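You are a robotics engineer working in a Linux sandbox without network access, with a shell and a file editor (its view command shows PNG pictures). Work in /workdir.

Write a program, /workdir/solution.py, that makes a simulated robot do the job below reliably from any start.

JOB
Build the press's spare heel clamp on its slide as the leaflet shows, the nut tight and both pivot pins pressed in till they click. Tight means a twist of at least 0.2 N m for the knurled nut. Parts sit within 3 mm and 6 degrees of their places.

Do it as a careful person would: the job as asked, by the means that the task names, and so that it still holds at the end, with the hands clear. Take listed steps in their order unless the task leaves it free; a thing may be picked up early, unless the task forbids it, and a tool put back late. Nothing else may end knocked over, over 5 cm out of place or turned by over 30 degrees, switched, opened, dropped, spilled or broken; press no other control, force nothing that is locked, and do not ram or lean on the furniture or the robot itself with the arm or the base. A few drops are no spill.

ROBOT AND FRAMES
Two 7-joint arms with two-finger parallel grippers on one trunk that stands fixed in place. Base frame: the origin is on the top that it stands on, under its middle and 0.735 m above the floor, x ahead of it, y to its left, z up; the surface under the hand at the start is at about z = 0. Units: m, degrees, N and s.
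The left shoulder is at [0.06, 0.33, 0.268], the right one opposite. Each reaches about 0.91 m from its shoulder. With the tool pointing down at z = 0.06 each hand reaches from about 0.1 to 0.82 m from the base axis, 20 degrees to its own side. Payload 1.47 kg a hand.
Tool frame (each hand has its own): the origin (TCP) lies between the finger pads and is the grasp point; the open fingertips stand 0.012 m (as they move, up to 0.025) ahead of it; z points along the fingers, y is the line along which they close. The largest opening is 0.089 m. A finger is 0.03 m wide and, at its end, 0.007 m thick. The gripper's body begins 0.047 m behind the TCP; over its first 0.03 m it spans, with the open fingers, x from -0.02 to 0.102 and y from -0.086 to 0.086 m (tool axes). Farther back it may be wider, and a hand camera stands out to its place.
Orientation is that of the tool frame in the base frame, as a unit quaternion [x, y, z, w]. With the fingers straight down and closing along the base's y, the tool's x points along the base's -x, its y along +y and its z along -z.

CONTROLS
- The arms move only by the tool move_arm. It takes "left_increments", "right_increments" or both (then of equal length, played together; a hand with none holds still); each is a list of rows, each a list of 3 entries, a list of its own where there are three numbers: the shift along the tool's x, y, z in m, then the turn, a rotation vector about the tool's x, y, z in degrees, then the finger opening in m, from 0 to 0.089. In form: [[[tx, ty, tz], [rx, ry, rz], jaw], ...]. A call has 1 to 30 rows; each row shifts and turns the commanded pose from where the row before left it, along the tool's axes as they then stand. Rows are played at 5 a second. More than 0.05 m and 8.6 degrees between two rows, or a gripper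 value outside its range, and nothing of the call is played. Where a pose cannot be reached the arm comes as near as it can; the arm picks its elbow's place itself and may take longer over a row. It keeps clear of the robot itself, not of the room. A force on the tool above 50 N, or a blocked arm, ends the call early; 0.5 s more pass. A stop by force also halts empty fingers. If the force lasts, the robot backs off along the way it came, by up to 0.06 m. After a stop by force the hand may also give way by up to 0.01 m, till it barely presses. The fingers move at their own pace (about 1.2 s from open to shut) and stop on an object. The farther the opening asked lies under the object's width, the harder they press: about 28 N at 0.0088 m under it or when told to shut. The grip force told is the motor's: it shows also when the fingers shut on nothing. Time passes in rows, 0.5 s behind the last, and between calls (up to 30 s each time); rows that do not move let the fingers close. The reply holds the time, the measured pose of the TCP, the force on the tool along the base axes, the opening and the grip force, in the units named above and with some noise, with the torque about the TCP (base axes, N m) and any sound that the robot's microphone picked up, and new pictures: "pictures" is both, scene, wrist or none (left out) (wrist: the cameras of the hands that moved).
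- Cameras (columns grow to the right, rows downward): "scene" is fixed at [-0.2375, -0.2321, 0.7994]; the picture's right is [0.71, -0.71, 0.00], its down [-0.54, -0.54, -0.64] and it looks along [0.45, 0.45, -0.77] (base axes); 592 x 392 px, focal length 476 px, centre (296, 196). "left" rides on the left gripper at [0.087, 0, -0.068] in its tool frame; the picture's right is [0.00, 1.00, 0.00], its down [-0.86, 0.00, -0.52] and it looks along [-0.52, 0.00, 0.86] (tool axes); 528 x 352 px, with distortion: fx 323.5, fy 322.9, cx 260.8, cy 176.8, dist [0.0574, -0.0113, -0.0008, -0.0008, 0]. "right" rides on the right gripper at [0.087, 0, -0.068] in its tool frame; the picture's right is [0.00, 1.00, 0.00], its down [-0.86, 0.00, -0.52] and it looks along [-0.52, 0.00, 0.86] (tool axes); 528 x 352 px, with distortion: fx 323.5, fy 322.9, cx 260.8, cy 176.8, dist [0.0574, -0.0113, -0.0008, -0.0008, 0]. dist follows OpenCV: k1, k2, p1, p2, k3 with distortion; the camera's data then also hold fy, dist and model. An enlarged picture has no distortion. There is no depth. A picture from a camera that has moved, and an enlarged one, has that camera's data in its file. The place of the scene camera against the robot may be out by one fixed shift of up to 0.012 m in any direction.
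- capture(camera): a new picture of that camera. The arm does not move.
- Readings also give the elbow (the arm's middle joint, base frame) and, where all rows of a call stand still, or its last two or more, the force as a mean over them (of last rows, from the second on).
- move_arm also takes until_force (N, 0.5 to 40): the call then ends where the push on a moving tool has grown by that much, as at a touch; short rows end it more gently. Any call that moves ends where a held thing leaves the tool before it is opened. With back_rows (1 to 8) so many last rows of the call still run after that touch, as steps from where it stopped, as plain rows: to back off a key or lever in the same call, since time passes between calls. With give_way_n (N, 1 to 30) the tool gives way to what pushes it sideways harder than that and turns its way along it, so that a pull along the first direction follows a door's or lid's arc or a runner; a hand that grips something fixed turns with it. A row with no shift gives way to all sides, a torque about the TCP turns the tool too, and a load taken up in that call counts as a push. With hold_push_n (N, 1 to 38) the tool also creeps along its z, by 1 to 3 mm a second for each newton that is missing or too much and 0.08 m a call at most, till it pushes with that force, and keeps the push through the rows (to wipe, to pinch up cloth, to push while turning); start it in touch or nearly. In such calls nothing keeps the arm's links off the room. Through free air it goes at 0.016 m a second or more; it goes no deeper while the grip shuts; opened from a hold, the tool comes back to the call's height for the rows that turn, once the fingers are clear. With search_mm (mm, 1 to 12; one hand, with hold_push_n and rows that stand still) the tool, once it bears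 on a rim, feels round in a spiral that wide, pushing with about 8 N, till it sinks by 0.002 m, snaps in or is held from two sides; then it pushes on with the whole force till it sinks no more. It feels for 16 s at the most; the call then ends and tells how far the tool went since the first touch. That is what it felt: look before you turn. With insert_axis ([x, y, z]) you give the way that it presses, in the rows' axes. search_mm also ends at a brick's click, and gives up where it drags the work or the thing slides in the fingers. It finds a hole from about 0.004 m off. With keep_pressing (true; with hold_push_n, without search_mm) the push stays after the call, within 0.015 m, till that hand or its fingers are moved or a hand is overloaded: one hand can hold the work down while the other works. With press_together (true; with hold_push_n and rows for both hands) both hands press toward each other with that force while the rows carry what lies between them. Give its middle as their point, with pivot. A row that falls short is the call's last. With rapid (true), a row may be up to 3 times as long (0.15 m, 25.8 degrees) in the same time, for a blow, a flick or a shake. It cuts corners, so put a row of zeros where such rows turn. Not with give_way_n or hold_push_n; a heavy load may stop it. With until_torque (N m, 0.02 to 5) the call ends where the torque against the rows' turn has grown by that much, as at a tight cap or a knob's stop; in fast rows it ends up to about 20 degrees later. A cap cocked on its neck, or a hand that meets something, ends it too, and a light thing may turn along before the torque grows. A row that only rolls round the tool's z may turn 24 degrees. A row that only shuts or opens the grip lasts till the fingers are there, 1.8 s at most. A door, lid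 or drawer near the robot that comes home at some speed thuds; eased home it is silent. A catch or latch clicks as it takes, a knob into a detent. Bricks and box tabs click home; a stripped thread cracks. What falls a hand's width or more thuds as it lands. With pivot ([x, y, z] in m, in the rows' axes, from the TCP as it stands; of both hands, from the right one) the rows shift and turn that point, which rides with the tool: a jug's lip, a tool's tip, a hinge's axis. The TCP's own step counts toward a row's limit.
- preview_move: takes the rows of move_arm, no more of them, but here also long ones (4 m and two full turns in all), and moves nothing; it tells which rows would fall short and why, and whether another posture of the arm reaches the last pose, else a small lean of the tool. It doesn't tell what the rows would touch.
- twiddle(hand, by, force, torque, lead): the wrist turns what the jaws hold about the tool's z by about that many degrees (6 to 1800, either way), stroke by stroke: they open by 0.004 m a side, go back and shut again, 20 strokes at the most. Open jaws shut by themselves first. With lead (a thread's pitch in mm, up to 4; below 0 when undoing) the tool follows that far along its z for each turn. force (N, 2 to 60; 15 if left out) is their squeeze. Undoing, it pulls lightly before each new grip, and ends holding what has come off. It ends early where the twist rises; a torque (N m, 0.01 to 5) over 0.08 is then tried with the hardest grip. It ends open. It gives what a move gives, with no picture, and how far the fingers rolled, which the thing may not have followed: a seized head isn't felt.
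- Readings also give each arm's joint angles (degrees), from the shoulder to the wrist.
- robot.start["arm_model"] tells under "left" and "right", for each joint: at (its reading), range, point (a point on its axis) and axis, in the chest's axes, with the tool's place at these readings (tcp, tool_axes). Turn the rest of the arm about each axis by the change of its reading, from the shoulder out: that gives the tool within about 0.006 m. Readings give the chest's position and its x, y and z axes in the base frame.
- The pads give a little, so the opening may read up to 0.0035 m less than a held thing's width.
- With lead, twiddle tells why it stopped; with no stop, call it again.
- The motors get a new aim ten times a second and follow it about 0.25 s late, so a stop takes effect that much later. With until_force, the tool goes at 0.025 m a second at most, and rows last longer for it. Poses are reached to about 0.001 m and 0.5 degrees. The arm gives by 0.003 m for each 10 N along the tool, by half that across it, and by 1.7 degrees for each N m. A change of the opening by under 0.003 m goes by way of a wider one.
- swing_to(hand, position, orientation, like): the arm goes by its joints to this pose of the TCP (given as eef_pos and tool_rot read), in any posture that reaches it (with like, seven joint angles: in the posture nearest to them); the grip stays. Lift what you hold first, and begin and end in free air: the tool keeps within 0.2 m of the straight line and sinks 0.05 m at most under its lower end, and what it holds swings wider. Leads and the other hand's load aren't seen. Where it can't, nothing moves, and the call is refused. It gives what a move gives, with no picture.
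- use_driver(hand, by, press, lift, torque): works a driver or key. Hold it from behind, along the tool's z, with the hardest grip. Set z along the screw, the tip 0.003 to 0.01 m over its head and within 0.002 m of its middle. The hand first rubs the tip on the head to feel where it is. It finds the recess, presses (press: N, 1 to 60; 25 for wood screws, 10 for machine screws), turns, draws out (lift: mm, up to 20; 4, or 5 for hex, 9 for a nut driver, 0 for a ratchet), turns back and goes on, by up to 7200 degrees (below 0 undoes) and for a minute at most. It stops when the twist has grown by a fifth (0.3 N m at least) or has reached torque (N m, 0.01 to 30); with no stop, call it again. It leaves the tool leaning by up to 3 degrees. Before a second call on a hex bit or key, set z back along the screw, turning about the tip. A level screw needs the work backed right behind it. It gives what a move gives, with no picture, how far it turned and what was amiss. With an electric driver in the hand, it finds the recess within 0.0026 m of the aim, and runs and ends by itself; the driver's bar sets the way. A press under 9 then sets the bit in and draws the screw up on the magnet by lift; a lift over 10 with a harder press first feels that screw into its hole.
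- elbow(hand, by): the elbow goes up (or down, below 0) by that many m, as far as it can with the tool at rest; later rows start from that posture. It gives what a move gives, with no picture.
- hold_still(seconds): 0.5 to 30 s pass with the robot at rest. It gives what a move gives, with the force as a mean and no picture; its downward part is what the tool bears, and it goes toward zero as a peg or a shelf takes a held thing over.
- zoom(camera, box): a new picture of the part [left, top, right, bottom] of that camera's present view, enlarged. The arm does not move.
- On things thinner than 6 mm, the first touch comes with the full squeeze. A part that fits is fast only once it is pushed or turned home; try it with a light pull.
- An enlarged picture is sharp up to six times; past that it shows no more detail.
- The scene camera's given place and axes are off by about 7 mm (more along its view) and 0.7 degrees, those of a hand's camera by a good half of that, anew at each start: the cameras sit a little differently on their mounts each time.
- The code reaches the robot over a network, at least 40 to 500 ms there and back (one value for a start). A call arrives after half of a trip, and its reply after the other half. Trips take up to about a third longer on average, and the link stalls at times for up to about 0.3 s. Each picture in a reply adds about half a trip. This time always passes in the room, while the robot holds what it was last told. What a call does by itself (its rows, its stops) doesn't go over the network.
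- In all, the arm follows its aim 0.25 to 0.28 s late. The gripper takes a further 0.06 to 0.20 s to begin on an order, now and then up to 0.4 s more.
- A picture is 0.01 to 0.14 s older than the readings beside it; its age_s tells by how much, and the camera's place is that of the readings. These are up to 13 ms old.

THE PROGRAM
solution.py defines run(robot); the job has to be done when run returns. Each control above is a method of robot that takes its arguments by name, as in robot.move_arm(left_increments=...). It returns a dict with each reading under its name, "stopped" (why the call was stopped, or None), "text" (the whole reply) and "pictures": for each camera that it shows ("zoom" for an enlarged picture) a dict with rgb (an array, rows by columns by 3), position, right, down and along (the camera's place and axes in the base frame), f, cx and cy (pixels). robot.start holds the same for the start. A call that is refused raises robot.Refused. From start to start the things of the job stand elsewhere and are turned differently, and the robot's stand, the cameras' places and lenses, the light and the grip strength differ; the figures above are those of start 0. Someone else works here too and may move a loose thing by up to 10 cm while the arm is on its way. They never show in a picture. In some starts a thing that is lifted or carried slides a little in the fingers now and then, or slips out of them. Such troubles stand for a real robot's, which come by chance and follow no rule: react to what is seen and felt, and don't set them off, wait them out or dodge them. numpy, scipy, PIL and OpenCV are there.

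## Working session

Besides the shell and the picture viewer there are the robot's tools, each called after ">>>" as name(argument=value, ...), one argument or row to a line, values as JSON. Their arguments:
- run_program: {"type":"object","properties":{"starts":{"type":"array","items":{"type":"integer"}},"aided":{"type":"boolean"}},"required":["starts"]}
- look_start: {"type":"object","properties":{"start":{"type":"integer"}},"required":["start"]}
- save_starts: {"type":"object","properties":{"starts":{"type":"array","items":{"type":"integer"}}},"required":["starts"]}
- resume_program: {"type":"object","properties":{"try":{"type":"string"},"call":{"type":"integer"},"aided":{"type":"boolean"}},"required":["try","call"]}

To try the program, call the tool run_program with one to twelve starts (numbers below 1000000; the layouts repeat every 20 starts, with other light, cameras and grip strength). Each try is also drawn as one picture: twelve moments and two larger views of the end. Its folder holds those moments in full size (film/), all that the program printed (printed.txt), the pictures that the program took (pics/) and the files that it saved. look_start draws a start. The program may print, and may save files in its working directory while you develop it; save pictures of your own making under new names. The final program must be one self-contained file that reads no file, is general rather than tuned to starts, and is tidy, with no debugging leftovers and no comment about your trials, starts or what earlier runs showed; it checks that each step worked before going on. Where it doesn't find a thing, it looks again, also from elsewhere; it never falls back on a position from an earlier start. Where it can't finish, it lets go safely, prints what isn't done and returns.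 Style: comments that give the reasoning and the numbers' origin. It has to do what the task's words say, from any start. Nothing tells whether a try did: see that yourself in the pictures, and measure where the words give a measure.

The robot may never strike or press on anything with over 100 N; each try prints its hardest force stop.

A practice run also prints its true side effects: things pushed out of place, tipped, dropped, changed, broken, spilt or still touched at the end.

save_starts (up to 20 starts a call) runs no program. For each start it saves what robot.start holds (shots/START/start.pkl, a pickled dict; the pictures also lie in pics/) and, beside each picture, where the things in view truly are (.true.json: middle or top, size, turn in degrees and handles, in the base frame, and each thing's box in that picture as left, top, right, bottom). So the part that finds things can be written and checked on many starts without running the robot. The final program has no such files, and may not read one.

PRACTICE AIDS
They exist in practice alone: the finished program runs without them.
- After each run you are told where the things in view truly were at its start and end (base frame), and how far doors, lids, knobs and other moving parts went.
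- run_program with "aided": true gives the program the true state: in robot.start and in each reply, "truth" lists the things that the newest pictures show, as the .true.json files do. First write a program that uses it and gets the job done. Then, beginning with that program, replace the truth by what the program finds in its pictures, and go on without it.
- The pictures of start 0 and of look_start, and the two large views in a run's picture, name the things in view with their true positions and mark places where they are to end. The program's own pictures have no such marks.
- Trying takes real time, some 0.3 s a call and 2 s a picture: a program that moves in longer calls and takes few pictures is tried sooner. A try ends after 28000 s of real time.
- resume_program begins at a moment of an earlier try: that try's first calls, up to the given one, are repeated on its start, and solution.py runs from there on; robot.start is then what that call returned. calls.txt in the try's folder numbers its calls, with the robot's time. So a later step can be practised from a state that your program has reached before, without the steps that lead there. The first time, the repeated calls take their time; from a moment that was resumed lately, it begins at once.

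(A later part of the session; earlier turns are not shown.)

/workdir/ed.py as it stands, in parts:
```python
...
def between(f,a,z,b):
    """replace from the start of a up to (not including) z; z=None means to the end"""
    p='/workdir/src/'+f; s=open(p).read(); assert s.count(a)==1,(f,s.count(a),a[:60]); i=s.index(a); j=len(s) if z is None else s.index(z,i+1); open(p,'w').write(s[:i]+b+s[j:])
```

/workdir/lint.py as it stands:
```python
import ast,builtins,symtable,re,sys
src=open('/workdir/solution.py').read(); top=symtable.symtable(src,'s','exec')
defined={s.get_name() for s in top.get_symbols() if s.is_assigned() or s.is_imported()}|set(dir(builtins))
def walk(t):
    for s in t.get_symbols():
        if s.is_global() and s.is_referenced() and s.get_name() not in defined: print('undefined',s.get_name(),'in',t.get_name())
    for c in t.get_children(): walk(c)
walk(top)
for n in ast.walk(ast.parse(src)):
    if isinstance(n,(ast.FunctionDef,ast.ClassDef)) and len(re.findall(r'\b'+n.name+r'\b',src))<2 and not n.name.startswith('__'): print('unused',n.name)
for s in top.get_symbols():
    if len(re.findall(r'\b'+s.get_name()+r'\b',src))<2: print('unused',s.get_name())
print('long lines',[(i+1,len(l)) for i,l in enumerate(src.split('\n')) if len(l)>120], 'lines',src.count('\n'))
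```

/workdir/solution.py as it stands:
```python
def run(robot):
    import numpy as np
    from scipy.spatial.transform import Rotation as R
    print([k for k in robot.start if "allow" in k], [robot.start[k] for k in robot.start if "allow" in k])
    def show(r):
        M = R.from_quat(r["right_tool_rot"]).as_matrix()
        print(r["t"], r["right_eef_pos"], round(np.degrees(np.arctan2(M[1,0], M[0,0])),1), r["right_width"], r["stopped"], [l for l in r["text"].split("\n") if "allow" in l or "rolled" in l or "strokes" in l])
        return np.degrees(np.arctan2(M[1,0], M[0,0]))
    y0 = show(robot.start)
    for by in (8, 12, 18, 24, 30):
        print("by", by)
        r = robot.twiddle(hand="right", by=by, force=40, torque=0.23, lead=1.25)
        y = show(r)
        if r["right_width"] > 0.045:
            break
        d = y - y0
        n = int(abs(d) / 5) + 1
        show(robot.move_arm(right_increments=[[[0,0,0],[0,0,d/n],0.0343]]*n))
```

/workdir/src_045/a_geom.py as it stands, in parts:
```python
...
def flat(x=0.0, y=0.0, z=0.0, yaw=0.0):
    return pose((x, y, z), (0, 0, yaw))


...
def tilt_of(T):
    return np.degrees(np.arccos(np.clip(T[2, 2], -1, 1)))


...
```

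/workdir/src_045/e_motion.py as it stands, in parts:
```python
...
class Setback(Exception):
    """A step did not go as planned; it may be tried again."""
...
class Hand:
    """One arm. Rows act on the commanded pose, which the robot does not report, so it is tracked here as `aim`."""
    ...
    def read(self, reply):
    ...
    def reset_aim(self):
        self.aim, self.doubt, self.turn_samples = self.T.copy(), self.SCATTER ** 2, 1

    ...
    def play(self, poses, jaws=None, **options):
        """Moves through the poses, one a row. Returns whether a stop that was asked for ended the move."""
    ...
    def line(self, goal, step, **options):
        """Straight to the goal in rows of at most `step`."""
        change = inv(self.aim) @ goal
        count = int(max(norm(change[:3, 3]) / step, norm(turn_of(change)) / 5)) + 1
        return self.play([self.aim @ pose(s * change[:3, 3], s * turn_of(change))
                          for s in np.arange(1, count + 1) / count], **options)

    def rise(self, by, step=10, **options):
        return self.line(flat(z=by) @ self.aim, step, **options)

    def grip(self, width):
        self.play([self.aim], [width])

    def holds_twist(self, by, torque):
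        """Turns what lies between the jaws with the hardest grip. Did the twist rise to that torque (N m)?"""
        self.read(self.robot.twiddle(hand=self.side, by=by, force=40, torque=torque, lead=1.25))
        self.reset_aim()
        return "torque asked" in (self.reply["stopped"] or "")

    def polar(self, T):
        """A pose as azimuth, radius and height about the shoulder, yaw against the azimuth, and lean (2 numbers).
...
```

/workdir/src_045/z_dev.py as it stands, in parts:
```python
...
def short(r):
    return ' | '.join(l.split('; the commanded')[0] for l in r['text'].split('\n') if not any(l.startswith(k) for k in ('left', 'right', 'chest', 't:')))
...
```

```bash
cd /workdir && cat src/z_dev.py | head -80; cat forces.py; grep -h "twiddle" runs/04[1-5]_start*/trace.txt | cut -c1-250 | head -30
```

```text
import pickle as _pk, traceback as _tb
np.set_printoptions(suppress=True,linewidth=200,precision=1)
def xyy(T): return f'({T[0,3]:.1f},{T[1,3]:.1f},{T[2,3]:.1f},{yaw_of(T):.1f}'+(f',tilt{tilt_of(T):.0f})' if tilt_of(T)>2 else ')')
def short(r):
    return ' | '.join(l.split('; the commanded')[0] for l in r['text'].split('\n') if not any(l.startswith(k) for k in ('left', 'right', 'chest', 't:')))
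_LOG=[]; _STATES=[]; _NOW=[0]
_look=Hand.look
def _look2(self,at=None):
    v=_look(self,at); v.k=len(_LOG)
    _LOG.append(dict(side=self.side,who=[f.name for f in _tb.extract_stack()[-4:-1]],pic=dict(rgb=cv2.imencode('.png',v.rgb)[1],f=v.f,cx=v.centre[0],cy=v.centre[1],position=v.stated[:3,3]/1000,right=v.stated[:3,0],down=v.stated[:3,1],along=v.stated[:3,2]),mount=self.mount_error,tool=self.T,width=self.width,t=_NOW[0],items=[]))
    return v
Hand.look=_look2
def _mark(view,name,T):
    if hasattr(view,'k') and T is not None: _LOG[view.k]['items'].append((name,T))
def _dump(w,**kw):
    _STATES.append(dict(t=_NOW[0],slide=w.slide,things={n:T for n,(s,T) in w.bench.things.items()},hands=[{k:getattr(h,k) for k in ('T','aim','joints','jaw','width','parked','mount_error')} for h in w.hands],**kw)); print('  STATE',len(_STATES)-1)
class _Spy:
    def __init__(s,r): s._r=r; s._f=open('trace.txt','w'); s._n=0
    def __getattr__(s,k):
        a=getattr(s._r,k)
        if k in('start','Refused'): return a
        def call(**kw):
            s._n+=1; who='<'.join(f.name for f in _tb.extract_stack()[-2:-5:-1])
            try: r=a(**kw)
            except s._r.Refused as e:
                s._f.write(f'{s._n} {k} {who} REFUSED {e}\n'); raise
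            _NOW[0]=r.get('t',_NOW[0])
            side='left' if 'left_increments' in kw or 'left' in (kw.get('hand'),kw.get('camera')) else 'right'
            o={x:y for x,y in kw.items() if 'incr' not in x and x not in('hand','camera','box','insert_axis')}
            if side+'_eef_pos' in r and k!='zoom':
                s._f.write(f"{s._n} t{r['t']} {side[0]} {who} {o or ''} p{1000*np.array(r[side+'_eef_pos'])} F{r[side+'_wrist_force']} M{r[side+'_moment']} w{1000*r[side+'_width']:.1f} q{np.array(r[side+'_joint angles']).round().astype(int)} {short(r)}\n")
                if 'heard' in r['text'] or 'left the tool' in r['text']: print('  SOUND',s._n,r['t'],who,1000*np.array(r[side+'_eef_pos']),short(r)[:150])
            else: s._f.write(f"{s._n} {k} {side[0]} {who} {r['text'][:300] if k!='zoom' and 'every row is in reach' not in r['text'] else len(_LOG)}\n")
            s._f.flush(); return r
        return call
ONLY=None; DROP={}; ROLL=0
def _steps(job,to_do):
    if ONLY: job.inspect=lambda parts,f=job.inspect:f([p for p in parts if p.name in ONLY])
    return [p for p in to_do if ONLY is None or p.name in ONLY]
_insert=Assembly.insert
def _insert2(self,hand,part,grasp):
    if DROP.get(part.name):
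        s=DROP[part.name].pop(0); s=np.random.default_rng().uniform(*s); print('  DROP',round(s,2)); goal=hand.aim.copy(); goal[:2,3]+=s*(self.seat_of(part)[:2,3]-goal[:2,3]); goal[2,3]=max(goal[2,3],95-part.solid.bounds[0][2])
        goal=goal@pose(turn=(np.random.default_rng().choice([-1,1])*ROLL,0,0))
        self.travel(hand,goal,carry(hand.held,part.solid.points[::3])); hand.grip(grasp.width+(40 if ROLL else 10)); raise Setback('dropped on purpose')
    return _insert(self,hand,part,grasp)
Assembly.insert=_insert2
#CONFIG
if DROP:
    _fit=Assembly.fit_part
    def _fit2(self,part):
        try: _fit(self,part)
        except Stuck as e: print('STUCK',e)
    Assembly.fit_part=_fit2
_run=run
def run(robot):
    import sys,io
    out=sys.stdout; sys.stdout=open('dbg.txt','w')
    try: _run(_Spy(robot))
    except Exception:
        _tb.print_exc(file=sys.stdout); out.write('CRASH '+_tb.format_exc()[-100:])
    finally:
        sys.stdout.close(); sys.stdout=out; _pk.dump(_LOG,open('log.pkl','wb')); _pk.dump(_STATES,open('states.pkl','wb'))
import glob,re,sys,numpy as np
for r in sys.argv[1:]:
  for d in sorted(glob.glob(f'runs/{int(r):03d}_start*')):
    for l in open(d+'/trace.txt'):
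        m=re.search(r'F\[(.*?)\]',l)
        if m and np.linalg.norm(eval(m[1]))>13 and 'press' not in l: print(d[5:],l[:175].strip())
```

```bash
cd /workdir && grep -h "holds_twist" runs/0[2-4]*_start*/trace.txt | sed -E 's/.*\] //' | sed -E 's/rolled: [0-9.]+/rolled: N/' | sort | uniq -c | sort -rn | head; echo; grep "holds_twist" runs/0[3-4]*_start*/trace.txt | sed -E 's/:.*w([0-9.]+) q/ w\1 q/' | awk '{print}' | grep -E "q\[ *-?[0-9]+ +-?[0-9]+ +-?[0-9]+ +1(6[5-9]|7[0-9])" | cut -c1-190 | head -50; grep -n "holds_twist" -B3 -A8 src/e_motion.py src/i_assembly.py
```

```text
    140 fingers rolled: N | strokes: 1
    106 fingers rolled: N | strokes: 2 | stopped: the twist at the wrist rose to the torque asked for
      3 | fingers rolled: N | strokes: 2 | stopped: the twist at the wrist rose to the torque asked for
      2 | fingers rolled: N | strokes: 1
      1 fingers rolled: N | strokes: 2

runs/031_start26/trace.txt w41.0 q[ 122   48 -116  171   57   52  -30] head pan, tilt: [-46.6, 61.1] | fingers rolled: 36.0 | strokes: 1
runs/031_start26/trace.txt w42.3 q[ 124   46 -117  172   57   50  -47] head pan, tilt: [-46.6, 61.1] | fingers rolled: 15.0 | strokes: 2 | stopped: the twist at the wrist rose to the torque 
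runs/031_start27/trace.txt w41.1 q[ 11 -18 -11 168  -7  30 -53] fingers rolled: 19.0 | strokes: 2 | stopped: the twist at the wrist rose to the torque asked for
runs/031_start31/trace.txt w42.3 q[ -7 -28  -2 176  -2  32   6] fingers rolled: 24.0 | strokes: 2 | stopped: the twist at the wrist rose to the torque asked for
runs/033_start47/trace.txt w41.1 q[  9 -18  -9 168  -5  30 -46] fingers rolled: 19.0 | strokes: 2 | stopped: the twist at the wrist rose to the torque asked for
runs/033_start54/trace.txt w41.2 q[ -4 -28  27 174  22  34  -6] fingers rolled: 1.0 | strokes: 2 | stopped: the twist at the wrist rose to the torque asked for
runs/033_start57/trace.txt w41.2 q[-10 -29   2 176   2  33   8] fingers rolled: 36.0 | strokes: 1
runs/033_start57/trace.txt w41.0 q[ -5 -29  -5 176  -4  33 -14] fingers rolled: 9.0 | strokes: 2 | stopped: the twist at the wrist rose to the torque asked for
runs/034_start54/trace.txt w41.7 q[ 27 -27 -16 174 -13  32  26] fingers rolled: 10.0 | strokes: 2 | stopped: the twist at the wrist rose to the torque asked for
runs/034_start57/trace.txt w41.4 q[-23 -29  21 175  18  34  -2] fingers rolled: 36.0 | strokes: 1
runs/034_start57/trace.txt w41.1 q[-18 -29  14 176  12  33 -24] fingers rolled: 9.0 | strokes: 2 | stopped: the twist at the wrist rose to the torque asked for
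runs/035_start46/trace.txt w41.4 q[-18 -28  14 175  12  33 -20] fingers rolled: 9.0 | strokes: 2 | stopped: the twist at the wrist rose to the torque asked for
runs/035_start48/trace.txt w41.1 q[-22 -29  19 175  17  33  -2] fingers rolled: 36.0 | strokes: 1
runs/035_start48/trace.txt w42.2 q[-17 -29  11 176  10  33 -22] fingers rolled: 10.0 | strokes: 2 | stopped: the twist at the wrist rose to the torque asked for
runs/035_start54/trace.txt w41.9 q[  7 -26  12 174  10  32  28] fingers rolled: 36.0 | strokes: 1
runs/035_start54/trace.txt w41.6 q[  7 -27  12 174  10  32  27] fingers rolled: 36.0 | strokes: 1
runs/035_start54/trace.txt w41.3 q[  7 -26  12 174  10  32  27] fingers rolled: 36.0 | strokes: 1
runs/035_start54/trace.txt w41.7 q[  6 -26  12 174  10  32  28] fingers rolled: 36.0 | strokes: 1
runs/035_start54/trace.txt w41.6 q[  7 -26  12 174  10  32  27] fingers rolled: 36.0 | strokes: 1
runs/035_start54/trace.txt w41.6 q[  7 -26  12 174  10  32  27] fingers rolled: 36.0 | strokes: 1
runs/035_start54/trace.txt w41.3 q[  7 -27  12 174  10  32  27] fingers rolled: 36.0 | strokes: 1
runs/035_start54/trace.txt w41.6 q[  7 -27  12 174  10  32  28] fingers rolled: 36.0 | strokes: 1
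runs/035_start54/trace.txt w41.7 q[  7 -27  12 174  10  32  27] fingers rolled: 36.0 | strokes: 1
runs/035_start67/trace.txt w41.5 q[ -3 -17   6 168   3  30 -47] fingers rolled: 10.0 | strokes: 2 | stopped: the twist at the wrist rose to the torque asked for
runs/036_start66/trace.txt w41.6 q[-20 -28  16 175  14  33   0] fingers rolled: 36.0 | strokes: 1
runs/036_start66/trace.txt w41.8 q[-17 -28  11 176  10  32 -12] fingers rolled: 19.0 | strokes: 2 | stopped: the twist at the wrist rose to the torque asked for
runs/036_start68/trace.txt w41.1 q[-28 -30  27 175  24  34  -9] fingers rolled: 19.0 | strokes: 2 | stopped: the twist at the wrist rose to the torque asked for
runs/036_start71/trace.txt w40.9 q[ -2 -29 -10 176  -9  33  15] fingers rolled: 36.0 | strokes: 1
runs/036_start71/trace.txt w41.5 q[ -2 -28  -9 176  -8  32   1] fingers rolled: 19.0 | strokes: 2 | stopped: the twist at the wrist rose to the torque asked for
runs/036_start74/trace.txt w41.0 q[ 28 -27 -16 174 -14  32  28] fingers rolled: 10.0 | strokes: 2 | stopped: the twist at the wrist rose to the torque asked for
runs/037_start77/trace.txt w41.4 q[-34 -31  34 174  30  36 -32] fingers rolled: 1.0 | strokes: 2 | stopped: the twist at the wrist rose to the torque asked for
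runs/037_start87/trace.txt w42.1 q[ 22 -19 -25 168 -15  30 -34] fingers rolled: 1.0 | strokes: 2 | stopped: the twist at the wrist rose to the torque asked for
runs/039_start126/trace.txt w41.2 q[  1 -28 -13 175 -12  33  17] fingers rolled: 36.0 | strokes: 1
runs/039_start126/trace.txt w42.3 q[  2 -28 -16 175 -13  33  -4] fingers rolled: 9.0 | strokes: 2 | stopped: the twist at the wrist rose to the torque asked for
runs/039_start127/trace.txt w41.9 q[ 19 -18 -21 168 -13  30 -32] fingers rolled: 15.0 | strokes: 2 | stopped: the twist at the wrist rose to the torque asked for
runs/039_start128/trace.txt w41.3 q[-22 -29  19 175  17  33  -7] fingers rolled: 19.0 | strokes: 2 | stopped: the twist at the wrist rose to the torque asked for
runs/040_start131/trace.txt w41.9 q[-20 -29  15 176  13  33   1] fingers rolled: 36.0 | strokes: 1
runs/040_start131/trace.txt w41.2 q[-14 -28   8 176   7  32 -22] fingers rolled: 1.0 | strokes: 2 | stopped: the twist at the wrist rose to the torque asked for
runs/040_start134/trace.txt w42.1 q[-10 -29  34 173  28  35  -2] fingers rolled: 18.0 | strokes: 2 | stopped: the twist at the wrist rose to the torque asked for
runs/040_start137/trace.txt w41.9 q[-20 -29  15 176  13  33 -15] fingers rolled: 19.0 | strokes: 2 | stopped: the twist at the wrist rose to the torque asked for
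runs/041_start131/trace.txt w41.1 q[ -2 -28  -9 176  -8  32  15] fingers rolled: 36.0 | strokes: 1
runs/041_start131/trace.txt w41.1 q[  1 -29 -14 176 -12  33 -14] fingers rolled: 1.0 | strokes: 2 | stopped: the twist at the wrist rose to the torque asked for
runs/041_start134/trace.txt w42.1 q[  3 -27  17 174  14  33   4] fingers rolled: 15.0 | strokes: 2 | stopped: the twist at the wrist rose to the torque asked for
runs/041_start77/trace.txt w41.4 q[-25 -29  23 175  20  34  -4] fingers rolled: 36.0 | strokes: 1
runs/041_start77/trace.txt w41.9 q[-21 -28  17 175  15  33 -23] fingers rolled: 1.0 | strokes: 2 | stopped: the twist at the wrist rose to the torque asked for
runs/045_start146/trace.txt w41.4 q[-27 -30  26 175  22  34 -33] fingers rolled: 1.0 | strokes: 2 | stopped: the twist at the wrist rose to the torque asked for
runs/045_start147/trace.txt w41.7 q[ 10 -18 -10 168  -7  30 -57] fingers rolled: 36.0 | strokes: 1
runs/045_start147/trace.txt w41.1 q[  7 -17  -6 168  -4  30 -35] fingers rolled: 9.0 | strokes: 2 | stopped: the twist at the wrist rose to the torque asked for
runs/045_start148/trace.txt w41.4 q[-23 -29  20 175  17  34  -2] fingers rolled: 36.0 | strokes: 1
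runs/045_start148/trace.txt w41.4 q[-18 -29  13 176  12  33 -25] fingers rolled: 9.0 | strokes: 2 | stopped: the twist at the wrist rose to the torque asked for
src/e_motion.py-213-    def grip(self, width):
src/e_motion.py-214-        self.play([self.aim], [width])
src/e_motion.py-215-
src/e_motion.py:216:    def holds_twist(self, by, torque):
src/e_motion.py-217-        """Turns what lies between the jaws with the hardest grip. Did the twist rise to that torque (N m)?"""
src/e_motion.py-218-        self.read(self.robot.twiddle(hand=self.side, by=by, force=40, torque=torque, lead=1.25))
src/e_motion.py-219-        self.reset_aim()
src/e_motion.py-220-        return "torque asked" in (self.reply["stopped"] or "")
src/e_motion.py-221-
src/e_motion.py-222-    def polar(self, T):
src/e_motion.py-223-        """A pose as azimuth, radius and height about the shoulder, yaw against the azimuth, and lean (2 numbers).
src/e_motion.py-224-
--
src/i_assembly.py-404-            hand.play(slow[1:], until_torque=0.4)
src/i_assembly.py-405-            hand.grip(opened)
src/i_assembly.py-406-            hand.line(quick[0], 5)
src/i_assembly.py:407:            tight = hand.holds_twist(2 * STROKE, TIGHT)
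src/i_assembly.py-408-            print('  tight', tight, _NOW[0], hand.reply['stopped'], hand.reply['fingers rolled'], hand.T[:3, 3] - middle[:3, 3])  #D
src/i_assembly.py-409-            hand.line(middle if tight else quick[0], 5)
src/i_assembly.py-410-            if tight:
src/i_assembly.py-411-                break
src/i_assembly.py-412-        self.let_go(hand, grasp.width)
src/i_assembly.py-413-        if not tight:
src/i_assembly.py-414-            raise Stuck("the nut is still loose after twice the turns that it needs")
src/i_assembly.py-415-        if self.check(hand, part) > 0.6 * part.proud:
```

```bash
cd /workdir && sed -i 's/for by in (8, 12, 18, 24, 30):/for by in (25, 25):/' solution.py && cat ed.py
```

```text
def sub(f,a,b):
    p='/workdir/src/'+f; s=open(p).read(); assert s.count(a)==1,(f,s.count(a),a[:60]); open(p,'w').write(s.replace(a,b))
def between(f,a,z,b):
    """replace from the start of a up to (not including) z; z=None means to the end"""
    p='/workdir/src/'+f; s=open(p).read(); assert s.count(a)==1,(f,s.count(a),a[:60]); i=s.index(a); j=len(s) if z is None else s.index(z,i+1); open(p,'w').write(s[:i]+b+s[j:])
```

>>> resume_program(
  try="046_start211",
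  call=158,
)

```text
start 211: the program ran to its end; ended at 409 s after 1 calls; force stops 0; side effects: none; picture: runs/051_start211/film.png
truly, at the start (base frame, m): height ring middle [0.212, -0.537, 0.006], turned 163.0 degrees; last pin middle [0.125, -0.495, 0.038], turned -158.0 degrees; heel band middle [0.14, -0.038, 0.018], turned -84.0 degrees; clamp arm middle [0.155, -0.218, 0.014], turned -79.0 degrees; clamp arm middle [0.308, -0.144, 0.014], turned -88.0 degrees; tie bar middle [0.361, -0.574, 0.005], turned -114.0 degrees; knurled nut middle [0.267, -0.572, 0.009], turned 162.0 degrees; pivot pin middle [0.106, -0.447, 0.024], turned -158.0 degrees; pivot pin middle [0.145, -0.543, 0.024], turned -158.0 degrees; heel clamp leaflet middle [0.552, -0.257, 0.133], turned -76.0 degrees; brass tube middle [0.174, -0.84, 0.018], turned 180.0 degrees; brass tube middle [0.214, -0.84, 0.018], turned 180.0 degrees; tube rest middle [0.195, -0.84, 0.009], turned -90.0 degrees; cedar heel block middle [0.292, -0.706, 0.025], turned 4.0 degrees; pin block middle [0.125, -0.495, 0.014], turned -68.0 degrees; cedar side wing middle [0.194, -1.022, 0.024], turned -43.0 degrees
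truly, at the end (base frame, m): height ring middle [0.22, -0.365, 0.024], turned 168.0 degrees; last pin middle [0.22, -0.365, 0.04], turned -118.0 degrees; heel band middle [0.242, -0.366, 0.036], turned -89.0 degrees; clamp arm middle [0.155, -0.218, 0.014], turned -79.0 degrees; clamp arm middle [0.308, -0.144, 0.014], turned -88.0 degrees; tie bar middle [0.361, -0.574, 0.005], turned -114.0 degrees; knurled nut middle [0.291, -0.365, 0.037], turned -45.0 degrees; pivot pin middle [0.106, -0.447, 0.024], turned -158.0 degrees; pivot pin middle [0.145, -0.543, 0.024], turned -158.0 degrees; pin block middle [0.125, -0.495, 0.014], turned -68.0 degrees; heel clamp leaflet middle [0.552, -0.257, 0.133], turned -76.0 degrees; cedar heel block middle [0.292, -0.706, 0.025], turned 4.0 degrees
["right joints allow a turn about the tool's z of"] [[30.0, -190.0]]
380.8 [0.2907, -0.3646, 0.0569] 17.9 0.0349 None ["right joints allow a turn about the tool's z of: [30.0, -190.0]"]
by 25
409.3 [0.2912, -0.365, 0.0591] 0.6 0.0618 the twist at the wrist rose to the torque asked for ['fingers rolled: 14.0', 'strokes: 2']
```

```bash
cd /workdir && python3 - <<'EOF'
from ed import *
between('e_motion.py','    def holds_twist(self, by, torque):','    def polar(self, T):','''    def holds_twist(self, by, torque):
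        """Turns what lies between the jaws with the hardest grip. Did the twist rise to that torque (N m)?"""
        # Unless the joints have about 20 to spare, the robot first opens the jaws wide to take a new hold.
        room = self.reply.get(self.side + " joints allow a turn about the tool's z of", [180])[0]
        by = float(np.clip(room - 22, 6, by))
        self.read(self.robot.twiddle(hand=self.side, by=by, force=40, torque=torque, lead=1.25))
        self.reset_aim()
        stopped = self.reply["stopped"] or ""
        if "force on the tool" in stopped:
            self.jaw = min(89, self.width)
            self.rise(40)
            raise Setback("the fingers met something beside it")
        return "torque asked" in stopped

''')
EOF
./build.sh && python3 lint.py && cp solution.py final_next.py && cat >> solution.py <<'EOF'


def run(robot):
    hand = Hand.__new__(Hand)
    hand.robot, hand.side, hand.clicks, hand.jaw = robot, "right", 0, 34.3
    hand.read(robot.start); hand.reset_aim()
    hand.reply = {}
    try:
        print(hand.holds_twist(36, TIGHT))
    except Setback as e:
        print("setback", e)
    print(hand.reply["t"], hand.T[:3, 3], hand.width, hand.force)
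EOF
```

```text
long lines [] lines 1937
```

>>> resume_program(
  try="046_start211",
  call=158,
)

```text
start 211: the program ran to its end; ended at 405 s after 2 calls; force stops 0; side effects: none; picture: runs/052_start211/film.png
truly, at the start (base frame, m): height ring middle [0.212, -0.537, 0.006], turned 163.0 degrees; last pin middle [0.125, -0.495, 0.038], turned -158.0 degrees; heel band middle [0.14, -0.038, 0.018], turned -84.0 degrees; clamp arm middle [0.155, -0.218, 0.014], turned -79.0 degrees; clamp arm middle [0.308, -0.144, 0.014], turned -88.0 degrees; tie bar middle [0.361, -0.574, 0.005], turned -114.0 degrees; knurled nut middle [0.267, -0.572, 0.009], turned 162.0 degrees; pivot pin middle [0.106, -0.447, 0.024], turned -158.0 degrees; pivot pin middle [0.145, -0.543, 0.024], turned -158.0 degrees; heel clamp leaflet middle [0.552, -0.257, 0.133], turned -76.0 degrees; brass tube middle [0.174, -0.84, 0.018], turned 180.0 degrees; brass tube middle [0.214, -0.84, 0.018], turned 180.0 degrees; tube rest middle [0.195, -0.84, 0.009], turned -90.0 degrees; cedar heel block middle [0.292, -0.706, 0.025], turned 4.0 degrees; pin block middle [0.125, -0.495, 0.014], turned -68.0 degrees; cedar side wing middle [0.194, -1.022, 0.024], turned -43.0 degrees
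truly, at the end (base frame, m): height ring middle [0.22, -0.365, 0.024], turned 168.0 degrees; last pin middle [0.22, -0.365, 0.04], turned -118.0 degrees; heel band middle [0.242, -0.366, 0.036], turned -89.0 degrees; clamp arm middle [0.155, -0.218, 0.014], turned -79.0 degrees; tie bar middle [0.361, -0.574, 0.005], turned -114.0 degrees; knurled nut middle [0.291, -0.365, 0.037], turned -21.0 degrees; pivot pin middle [0.106, -0.447, 0.024], turned -158.0 degrees; pivot pin middle [0.145, -0.543, 0.024], turned -158.0 degrees; pin block middle [0.125, -0.495, 0.014], turned -68.0 degrees; heel clamp leaflet middle [0.552, -0.257, 0.133], turned -76.0 degrees; cedar heel block middle [0.292, -0.706, 0.025], turned 4.0 degrees
setback the fingers met something beside it
405.3 [ 290.3 -365.3  107.5] 88.3 [1.3 0.1 0.4]
```

```bash
cd /workdir && cp final_next.py solution.py && cat >> solution.py <<'EOF'


def run(robot):
    hand = Hand.__new__(Hand)
    hand.robot, hand.side, hand.clicks, hand.jaw = robot, "right", 0, 34.3
    hand.read(robot.start); hand.reset_aim()
    middle, opened = hand.T @ flat(yaw=STROKE), 34.3
    quick, slow = ([middle @ flat(yaw=angle) for angle in np.linspace(-STROKE, STROKE, rows)] for rows in (3, 16))
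    for _ in range(3):
        print("room", hand.reply.get("right joints allow a turn about the tool's z of"))
        tight = hand.holds_twist(36, TIGHT)
        print(tight, hand.reply["t"], hand.T[:3, 3], hand.width, hand.force, hand.reply["fingers rolled"])
        hand.line(middle if tight else quick[0], 5)
        if tight:
            break
        for _ in range(2):
            hand.play(quick[:1] + (quick + quick[::-1]) * 4, [opened] + ([23] * 3 + [opened] * 3) * 4)
        hand.grip(0)
        hand.play(slow[1:], until_torque=0.4)
        hand.grip(opened)
        hand.line(quick[0], 5)
EOF
```

```text
(no output)
```

>>> resume_program(
  try="046_start211",
  call=158,
)

```text
start 211: the program ran to its end; ended at 429 s after 10 calls; force stops 0; side effects: none; picture: runs/053_start211/film.png
truly, at the start (base frame, m): height ring middle [0.212, -0.537, 0.006], turned 163.0 degrees; last pin middle [0.125, -0.495, 0.038], turned -158.0 degrees; heel band middle [0.14, -0.038, 0.018], turned -84.0 degrees; clamp arm middle [0.155, -0.218, 0.014], turned -79.0 degrees; clamp arm middle [0.308, -0.144, 0.014], turned -88.0 degrees; tie bar middle [0.361, -0.574, 0.005], turned -114.0 degrees; knurled nut middle [0.267, -0.572, 0.009], turned 162.0 degrees; pivot pin middle [0.106, -0.447, 0.024], turned -158.0 degrees; pivot pin middle [0.145, -0.543, 0.024], turned -158.0 degrees; heel clamp leaflet middle [0.552, -0.257, 0.133], turned -76.0 degrees; brass tube middle [0.174, -0.84, 0.018], turned 180.0 degrees; brass tube middle [0.214, -0.84, 0.018], turned 180.0 degrees; tube rest middle [0.195, -0.84, 0.009], turned -90.0 degrees; cedar heel block middle [0.292, -0.706, 0.025], turned 4.0 degrees; pin block middle [0.125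, -0.495, 0.014], turned -68.0 degrees; cedar side wing middle [0.194, -1.022, 0.024], turned -43.0 degrees
truly, at the end (base frame, m): height ring middle [0.22, -0.365, 0.024], turned 168.0 degrees; last pin middle [0.22, -0.365, 0.04], turned -118.0 degrees; heel band middle [0.242, -0.365, 0.036], turned -90.0 degrees; clamp arm middle [0.155, -0.218, 0.014], turned -79.0 degrees; clamp arm middle [0.308, -0.144, 0.014], turned -88.0 degrees; tie bar middle [0.361, -0.574, 0.005], turned -114.0 degrees; knurled nut middle [0.291, -0.365, 0.037], turned -48.0 degrees; pivot pin middle [0.106, -0.447, 0.024], turned -158.0 degrees; pivot pin middle [0.145, -0.543, 0.024], turned -158.0 degrees; pin block middle [0.125, -0.495, 0.014], turned -68.0 degrees; heel clamp leaflet middle [0.552, -0.257, 0.133], turned -76.0 degrees; cedar heel block middle [0.292, -0.706, 0.025], turned 4.0 degrees
room [30.0, -190.0]
False 385.7 [ 290.9 -365.    56.9] 41.2 [0.4 0.5 0.2] 8.0
room [50.0, -190.0]
True 427.3 [ 290.7 -365.1   57. ] 41.2 [-1.   0.4  0.1] 16.0
```

```bash
cd /workdir && sed -n 195,310p runs/046_start206/calls.txt | awk '{printf "%s:%s:%s  ", $1,$2,substr($4,1,4)} END{print ""}'; cat > solution.py <<'EOF'
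def run(robot):
    print([l for l in robot.start["text"].split("\n") if not l.startswith("chest") and "joint" not in l and "elbow" not in l and "rot" not in l])
EOF
```

```text
195:455.6:prev  196:456.6:move  197:456.7:zoom  198:457.3:zoom  199:460.1:elbo  200:460.4:prev  201:460.6:prev  202:467.2:move  203:467.3:zoom  204:468.9:move  205:471.3:move  206:472.8:move  207:475.0:move  208:475.3:prev  209:481.2:move  210:481.3:zoom  211:482.7:move  212:486.4:move  213:488.0:move  214:498.4:move  215:499.6:move  216:501.0:move  217:502.4:move  218:502.5:zoom  219:504.4:elbo  220:504.7:prev  221:504.8:prev  222:507.6:move  223:508.5:move  224:510.3:move  225:514.5:move  226:516.1:move  227:517.3:move  228:517.4:zoom  229:518.1:prev  230:522.9:move  231:524.8:move  232:524.9:zoom  233:525.5:zoom  234:527.7:elbo  235:527.9:prev  236:528.1:prev  237:531.3:move  238:531.4:zoom  239:532.9:move  240:535.3:move  241:536.7:move  242:539.0:move  243:539.2:prev  244:543.2:move  245:543.3:zoom  246:544.9:move  247:548.6:move  248:550.3:move  249:560.9:move  250:562.1:move  251:563.7:move  252:565.2:move  253:565.3:zoom  254:567.0:elbo  255:567.1:prev  256:567.3:prev  257:569.5:move  258:570.3:move  259:572.2:move  260:576.3:move  261:577.9:move  262:579.1:move  263:579.2:zoom  264:579.9:prev  265:584.5:move  266:586.3:move  267:586.4:zoom  268:587.2:zoom  269:587.6:zoom  270:590.1:elbo  271:590.3:prev  272:590.5:prev  273:596.7:move  274:596.8:zoom  275:598.2:move  276:600.6:move  277:602.1:move  278:603.3:move  279:603.5:prev  280:607.3:move  281:607.4:zoom  282:608.7:move  283:611.0:move  284:628.8:move  285:630.5:move  286:632.1:move  287:633.5:move  288:633.6:zoom  289:634.1:prev  290:636.8:move  291:638.6:move  292:638.7:zoom  293:639.3:zoom  294:639.7:prev  295:640.7:move  296:640.8:zoom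  297:641.5:zoom  298:641.8:zoom  299:642.1:zoom  300:642.8:zoom  301:643.4:zoom  302:643.8:zoom  303:644.3:zoom  304:644.9:zoom  305:645.5:zoom  306:646.0:prev  307:651.3:move  
```

View /workdir/runs/046_start206/film.png

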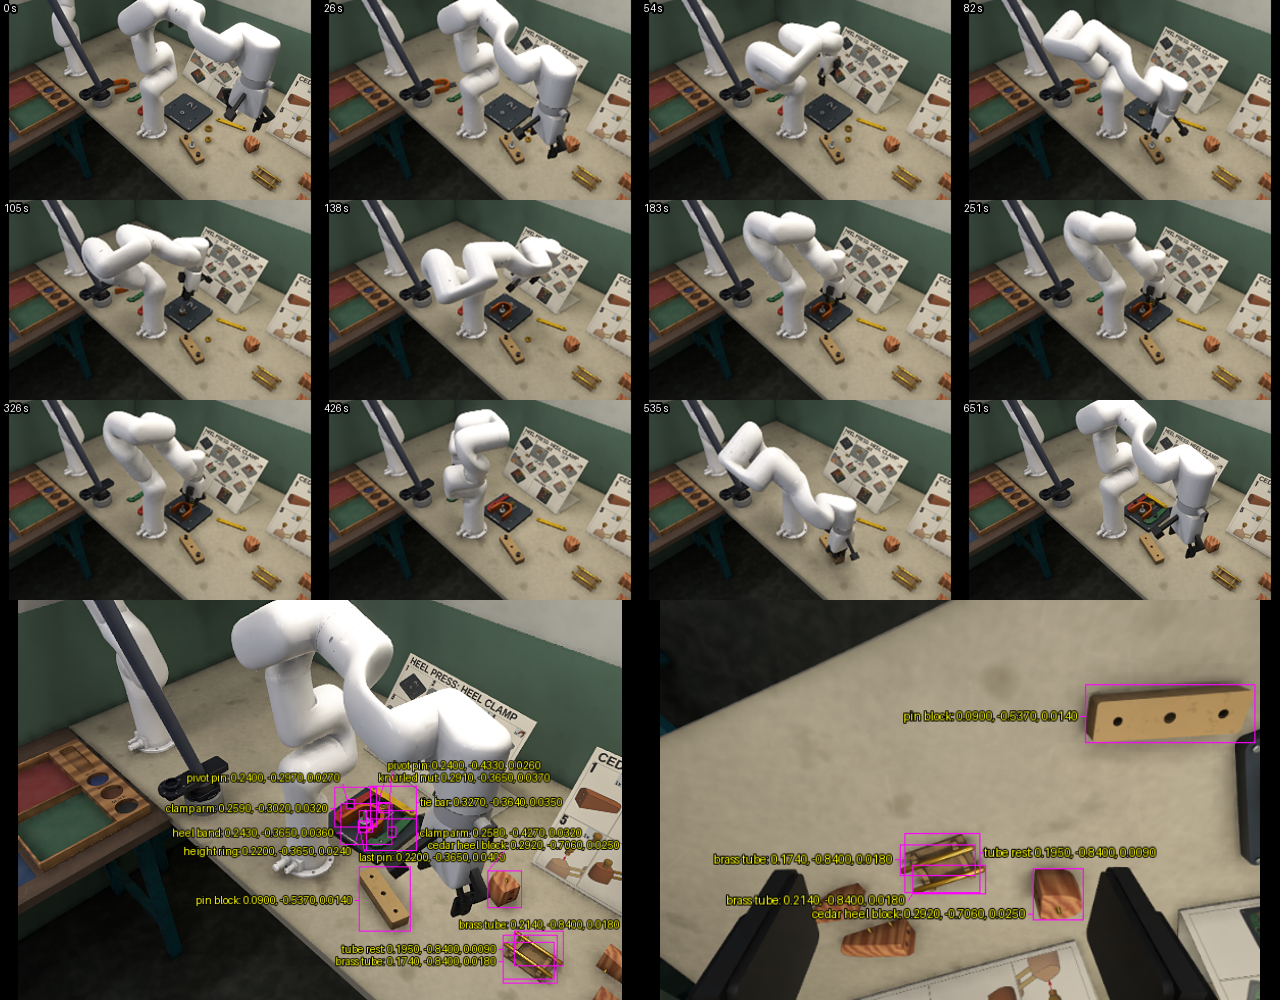

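>>> resume_program(
  try="046_start206",
  call=214,
)

```text
start 206: the program ran to its end; ended at 498 s after 0 calls; force stops 0; side effects: wc pivot l is still touched; picture: runs/054_start206/film.png
truly, at the start (base frame, m): height ring middle [0.243, -0.513, 0.006], turned 176.0 degrees; last pin middle [0.09, -0.537, 0.038], turned 161.0 degrees; heel band middle [0.159, 0.009, 0.018], turned -114.0 degrees; clamp arm middle [0.152, -0.194, 0.014], turned -85.0 degrees; clamp arm middle [0.177, -0.1, 0.014], turned -89.0 degrees; tie bar middle [0.344, -0.572, 0.005], turned -73.0 degrees; knurled nut middle [0.186, -0.556, 0.009], turned -170.0 degrees; pivot pin middle [0.107, -0.488, 0.024], turned 161.0 degrees; pivot pin middle [0.073, -0.587, 0.024], turned 161.0 degrees; brass tube middle [0.174, -0.84, 0.018], turned 180.0 degrees; brass tube middle [0.214, -0.84, 0.018], turned 180.0 degrees; tube rest middle [0.195, -0.84, 0.009], turned -90.0 degrees; pin block middle [0.09, -0.537, 0.014], turned -109.0 degrees; cedar heel block middle [0.292, -0.706, 0.025], turned 4.0 degrees; heel clamp leaflet middle [0.539, -0.356, 0.133], turned -98.0 degrees
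truly, at the end (base frame, m): height ring middle [0.22, -0.365, 0.024], turned -151.0 degrees; last pin middle [0.22, -0.365, 0.04], turned -150.0 degrees; heel band middle [0.243, -0.365, 0.036], turned -90.0 degrees; clamp arm middle [0.259, -0.302, 0.032], turned -90.0 degrees; clamp arm middle [0.259, -0.428, 0.032], turned -90.0 degrees; tie bar middle [0.344, -0.572, 0.005], turned -73.0 degrees; knurled nut middle [0.291, -0.365, 0.037], turned -129.0 degrees; pivot pin middle [0.24, -0.297, 0.029], turned -71.0 degrees; pivot pin middle [0.073, -0.586, 0.024], turned 161.0 degrees; pin block middle [0.09, -0.537, 0.014], turned -109.0 degrees; heel clamp leaflet middle [0.539, -0.356, 0.133], turned -98.0 degrees; cedar heel block middle [0.292, -0.706, 0.025], turned 4.0 degrees
['t: 498.4', 'left_eef_pos: [0.4577, 0.4231, 0.3291]', 'left_wrist_force: [0.8, 0.0, -0.1]', 'left_mean force: [0.04, 0.01, -0.02]', 'left_moment: [-0.01, 0.0, 0.03]', 'left_width: 0.0888', 'left_finger_force: 0.1', 'right_eef_pos: [0.2425, -0.2934, 0.0593]', 'right_wrist_force: [-0.8, 0.3, -0.3]', 'right_mean force: [-1.24, -0.67, 7.08]', 'right_moment: [0.02, 0.0, -0.01]', 'right_width: 0.0177', 'right_finger_force: 28.1', 'the right tool went since the first touch: [-0.0007, -0.0007, -0.0072]', 'stopped in row 3 (right hand): it sank and bears again, or is held from two sides; the commanded pose is now the measured one']
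```

>>> resume_program(
  try="046_start206",
  call=225,
)

```text
start 206: the program ran to its end; ended at 515 s after 0 calls; force stops 0; side effects: wc pivot l is still touched; picture: runs/055_start206/film.png
truly, at the start (base frame, m): height ring middle [0.243, -0.513, 0.006], turned 176.0 degrees; last pin middle [0.09, -0.537, 0.038], turned 161.0 degrees; heel band middle [0.159, 0.009, 0.018], turned -114.0 degrees; clamp arm middle [0.152, -0.194, 0.014], turned -85.0 degrees; clamp arm middle [0.177, -0.1, 0.014], turned -89.0 degrees; tie bar middle [0.344, -0.572, 0.005], turned -73.0 degrees; knurled nut middle [0.186, -0.556, 0.009], turned -170.0 degrees; pivot pin middle [0.107, -0.488, 0.024], turned 161.0 degrees; pivot pin middle [0.073, -0.587, 0.024], turned 161.0 degrees; brass tube middle [0.174, -0.84, 0.018], turned 180.0 degrees; brass tube middle [0.214, -0.84, 0.018], turned 180.0 degrees; tube rest middle [0.195, -0.84, 0.009], turned -90.0 degrees; pin block middle [0.09, -0.537, 0.014], turned -109.0 degrees; cedar heel block middle [0.292, -0.706, 0.025], turned 4.0 degrees; heel clamp leaflet middle [0.539, -0.356, 0.133], turned -98.0 degrees
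truly, at the end (base frame, m): height ring middle [0.22, -0.365, 0.024], turned -151.0 degrees; last pin middle [0.22, -0.365, 0.04], turned -150.0 degrees; heel band middle [0.243, -0.365, 0.036], turned -90.0 degrees; clamp arm middle [0.259, -0.302, 0.032], turned -90.0 degrees; clamp arm middle [0.259, -0.428, 0.032], turned -90.0 degrees; tie bar middle [0.344, -0.572, 0.005], turned -73.0 degrees; knurled nut middle [0.291, -0.365, 0.037], turned -129.0 degrees; pivot pin middle [0.24, -0.297, 0.027], turned -71.0 degrees; pivot pin middle [0.073, -0.586, 0.024], turned 161.0 degrees; pin block middle [0.09, -0.537, 0.014], turned -109.0 degrees; heel clamp leaflet middle [0.539, -0.356, 0.133], turned -98.0 degrees; cedar heel block middle [0.292, -0.706, 0.025], turned 4.0 degrees
['t: 514.5', 'left_eef_pos: [0.4577, 0.4232, 0.3291]', 'left_wrist_force: [0.8, 0.0, -0.1]', 'left_moment: [0.01, 0.0, -0.01]', 'left_width: 0.0888', 'left_finger_force: 0.0', 'right_eef_pos: [0.2333, -0.2968, 0.0729]', 'right_wrist_force: [1.1, -1.1, 0.0]', 'right_moment: [-0.01, 0.0, -0.04]', 'right_width: 0.0', 'right_finger_force: 22.0', 'heard: snap', "stopped in row 18 (right hand): the force on the tool changed by as much as was asked; the commanded pose now lies on the row's line, as far along as the tool got"]
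```

```bash
cd /workdir && cp final_next.py solution.py && cat >> solution.py <<'EOF'


def run(robot):
    hand = Hand.__new__(Hand)
    hand.robot, hand.side, hand.clicks, hand.jaw = robot, "right", 0, 0
    hand.read(robot.start); hand.reset_aim()
    print(hand.T[:3, 3], tilt_of(hand.T))
    hand.rise(-10, 0.7, until_force=8)
    print(hand.T[:3, 3], hand.force, hand.reply["stopped"], hand.clicks)
    hand.rise(20)
EOF
grep -h "press" runs/045_start*/trace.txt | grep "until_force': \(12\|19\|26\)" | sed -E 's/.*(\{.*\}) p(\[[^]]*\]) F(\[[^]]*\]).*\] (.*)/\1 \2 \3 \4/' | cut -c1-110
```

```text
{'until_force': 12} [240.6 201.8  70.7] [-1.2, -0.6, 0.8] stopped in row 16 (left hand): the force on the tool
{'until_force': 12} [240.1  67.7  70.4] [0.2, -0.1, 0.8] heard: snap | stopped in row 20 (right hand): the for
{'until_force': 12} [ 238.1 -111.    70.5] [0.6, 0.2, 0.1] heard: snap | stopped in row 17 (right hand): the f
{'until_force': 12} [ 333.9 -207.1   70.4] [-0.1, -0.6, 1.2] heard: snap | stopped in row 16 (right hand): the
{'until_force': 12} [ 235.2 -295.8   74. ] [0.7, 0.2, 0.9] stopped in row 15 (right hand): the force on the to
{'until_force': 19} [ 233.9 -296.3   72.9] [0.8, 0.0, 0.8] heard: snap | stopped in row 19 (right hand): the f
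{'until_force': 12} [ 240.7 -433.1   70.6] [0.4, 0.3, 1.3] stopped in row 19 (right hand): the force on the to
{'until_force': 12} [322.7 237.3  70.7] [0.2, 0.2, 0.1] stopped in row 19 (left hand): the force on the tool c
{'until_force': 12} [419.8 335.3  70.4] [-0.4, -0.6, 1.0] stopped in row 19 (left hand): the force on the tool
{'until_force': 12} [ 232.7 -296.7   72.6] [0.4, 0.4, 0.6] heard: snap | stopped in row 16 (right hand): the f
{'until_force': 12} [ 238.9 -433.5   70.2] [0.1, -0.4, -0.2] stopped in row 17 (right hand): the force on the 
{'until_force': 12} [240.7 151.8  70.6] [-0.7, 1.0, -0.6] stopped in row 16 (left hand): the force on the tool
{'until_force': 12} [240.7  16.4  70.4] [-0.6, 0.1, 1.0] heard: snap | stopped in row 16 (right hand): the for
{'until_force': 12} [ 233.3 -296.6   72.7] [-1.2, 0.6, 1.2] heard: snap | stopped in row 17 (right hand): the 
{'until_force': 12} [ 241.5 -434.2   70.5] [-0.6, 0.9, 1.6] stopped in row 15 (right hand): the force on the t
{'until_force': 12} [241.  201.5  70.3] [-0.3, 0.3, 0.0] stopped in row 18 (left hand): the force on the tool 
{'until_force': 12} [241.5  66.   70.5] [0.6, -0.7, -0.1] heard: snap | stopped in row 19 (right hand): the fo
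{'until_force': 12} [ 241.1 -197.4   70.4] [0.5, 0.7, 0.5] stopped in row 18 (right hand): the force on the to
{'until_force': 12} [ 233.4 -333.2   72.8] [-0.9, -0.3, 0.2] heard: snap | stopped in row 16 (right hand): the
{'until_force': 12} [ 240.2 -182.    70.1] [-0.7, 0.2, 0.0] stopped in row 17 (right hand): the force on the t
{'until_force': 12} [ 335.4 -276.9   70.3] [-1.2, 0.5, 1.5] stopped in row 19 (right hand): the force on the t
{'until_force': 12} [240.3 201.5  70.4] [-0.5, 1.1, 0.9] heard: snap | stopped in row 16 (left hand): the forc
{'until_force': 12} [239.8  67.2  70.5] [0.7, 0.7, 0.0] stopped in row 20 (right hand): the force on the tool 
{'until_force': 12} [ 233.5 -295.2   72.7] [0.4, -0.8, 1.5] stopped in row 16 (right hand): the force on the t
{'until_force': 12} [ 241.  -431.9   70.3] [-0.3, 0.7, 0.6] heard: snap | stopped in row 17 (right hand): the 
```

>>> resume_program(
  try="046_start206",
  call=225,
)

```text
start 206: the program ran to its end; ended at 517 s after 2 calls; force stops 0; side effects: none; picture: runs/056_start206/film.png
truly, at the start (base frame, m): height ring middle [0.243, -0.513, 0.006], turned 176.0 degrees; last pin middle [0.09, -0.537, 0.038], turned 161.0 degrees; heel band middle [0.159, 0.009, 0.018], turned -114.0 degrees; clamp arm middle [0.152, -0.194, 0.014], turned -85.0 degrees; clamp arm middle [0.177, -0.1, 0.014], turned -89.0 degrees; tie bar middle [0.344, -0.572, 0.005], turned -73.0 degrees; knurled nut middle [0.186, -0.556, 0.009], turned -170.0 degrees; pivot pin middle [0.107, -0.488, 0.024], turned 161.0 degrees; pivot pin middle [0.073, -0.587, 0.024], turned 161.0 degrees; brass tube middle [0.174, -0.84, 0.018], turned 180.0 degrees; brass tube middle [0.214, -0.84, 0.018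], turned 180.0 degrees; tube rest middle [0.195, -0.84, 0.009], turned -90.0 degrees; pin block middle [0.09, -0.537, 0.014], turned -109.0 degrees; cedar heel block middle [0.292, -0.706, 0.025], turned 4.0 degrees; heel clamp leaflet middle [0.539, -0.356, 0.133], turned -98.0 degrees
truly, at the end (base frame, m): height ring middle [0.22, -0.365, 0.024], turned -151.0 degrees; last pin middle [0.22, -0.365, 0.04], turned -150.0 degrees; heel band middle [0.243, -0.365, 0.036], turned -90.0 degrees; clamp arm middle [0.259, -0.302, 0.032], turned -90.0 degrees; clamp arm middle [0.259, -0.428, 0.032], turned -90.0 degrees; tie bar middle [0.344, -0.572, 0.005], turned -73.0 degrees; knurled nut middle [0.291, -0.365, 0.037], turned -129.0 degrees; pivot pin middle [0.24, -0.297, 0.026], turned -71.0 degrees; pivot pin middle [0.073, -0.586, 0.024], turned 161.0 degrees; pin block middle [0.09, -0.537, 0.014], turned -109.0 degrees; heel clamp leaflet middle [0.539, -0.356, 0.133], turned -98.0 degrees; cedar heel block middle [0.292, -0.706, 0.025], turned 4.0 degrees
[ 233.3 -296.8   72.9] 170.35575309153097
[ 233.1 -297.3   72.7] [ 0.2 -0.6  0.4] stopped in row 5 (right hand): the force on the tool changed by as much as was asked; the commanded pose now lies on the row's line, as far along as the tool got 1
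```

```bash
cd /workdir && grep -n "for force in (12, 19, 26)" -A12 src/i_assembly.py
```

```text
431:        for force in (12, 19, 26):  # a stop overshoots by up to 20 N, so this stays under the robot's own limit of 50
432-            if not hand.line(flat(z=part.proud + 4) @ home, 2, until_force=6):
433-                hand.line(flat(z=-12) @ home, 0.7, until_force=force)
434-            print('  press', force, hand.T[:3, 3] - home[:3, 3], hand.force, short(hand.reply)[:40])  #D
435-            hand.line(above, 4)
436-            if self.clicks > clicks:
437-                break
438-        hand.jaw = 30
439-        hand.line(hand.aim @ flat(z=-40), 15)
440-        self.check(hand, part)
441-        if self.clicks == clicks:
442-            raise Setback("it does not click")
443-
```

```bash
cd /workdir && python3 - <<'EOF'
from ed import *
between('i_assembly.py','        for force in (12, 19, 26):','        hand.jaw = 30\n','''
        def push(force):
            if not hand.line(flat(z=part.proud + 4) @ home, 2, until_force=6):
                hand.line(flat(z=-12) @ home, 0.7, until_force=force)
            print('  press', force, hand.T[:3, 3] - home[:3, 3], hand.force, short(hand.reply)[:40])  #D
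            hand.line(above, 4)

        for force in (12, 19, 26):  # a stop overshoots by up to 20 N, so this stays under the robot's own limit of 50
            if self.clicks == clicks:
                push(force)
        push(12)  # the click can come up to 1 before the collar is down
''')
EOF
./build.sh && python3 lint.py && grep -n "def press" -A36 solution.py && rm -rf src_057 && cp -r src src_057 && cp solution.py final_057.py
```

```text
long lines [] lines 1941
1841:    def press(self, part, clicks):
1842-        """Presses a pivot pin with the shut fingertips, no harder than it takes to raise the count of clicks."""
1843-        head, choices = self.seat_of(part) @ flat(z=part.solid.bounds[1][2]), []
1844-        for hand, pitch in itertools.product(self.hands, (0, -10, 10, -20, 20)):
1845-            # A pitched fingertip bears with its lower corner.
1846-            hold = downward() @ pose(turn=(0, pitch, 0)) @ flat(12 * np.sign(pitch), 0, -fingertip(0))
1847-            for cost, tool in self.tool_poses(hand, part, head, hold, 0)[:3]:
1848-                stops = [(flat(z=part.proud + 15) @ tool, tool)]
1849-                choices.append((cost + abs(pitch) / 5 + 2 * hand.parked, hand, stops))
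1850-        hand, [(above, home)] = self.choose(choices)
1851-        hand.jaw = 0
1852-        self.travel(hand, above)
1853-        hand.grip(0)
1854-
1855-        def push(force):
1856-            if not hand.line(flat(z=part.proud + 4) @ home, 2, until_force=6):
1857-                hand.line(flat(z=-12) @ home, 0.7, until_force=force)
1858-            hand.line(above, 4)
1859-
1860-        for force in (12, 19, 26):  # a stop overshoots by up to 20 N, so this stays under the robot's own limit of 50
1861-            if self.clicks == clicks:
1862-                push(force)
1863-        push(12)  # the click can come up to 1 before the collar is down
1864-        hand.jaw = 30
1865-        hand.line(hand.aim @ flat(z=-40), 15)
1866-        self.check(hand, part)
1867-        if self.clicks == clicks:
1868-            raise Setback("it does not click")
1869-
1870-    # -- the whole job
1871-
1872-    def find_again(self, part):
1873-        """Locates the part, unless it lies untouched where it was seen. Returns whether it is on its seat."""
1874-        if part.last_seen is not None or self.place_of(part) is None:
1875-            self.locate(part)
1876-        play = itertools.product([0], (-2, 0, 2) if part.symmetry else [0], np.arange(0, part.proud + 1, 2))
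1877-        return any(part.is_near(self.place_of(part), pose(self.slide[:3, :3] @ shift) @ self.seat_of(part), 2.5, 3.5)
```

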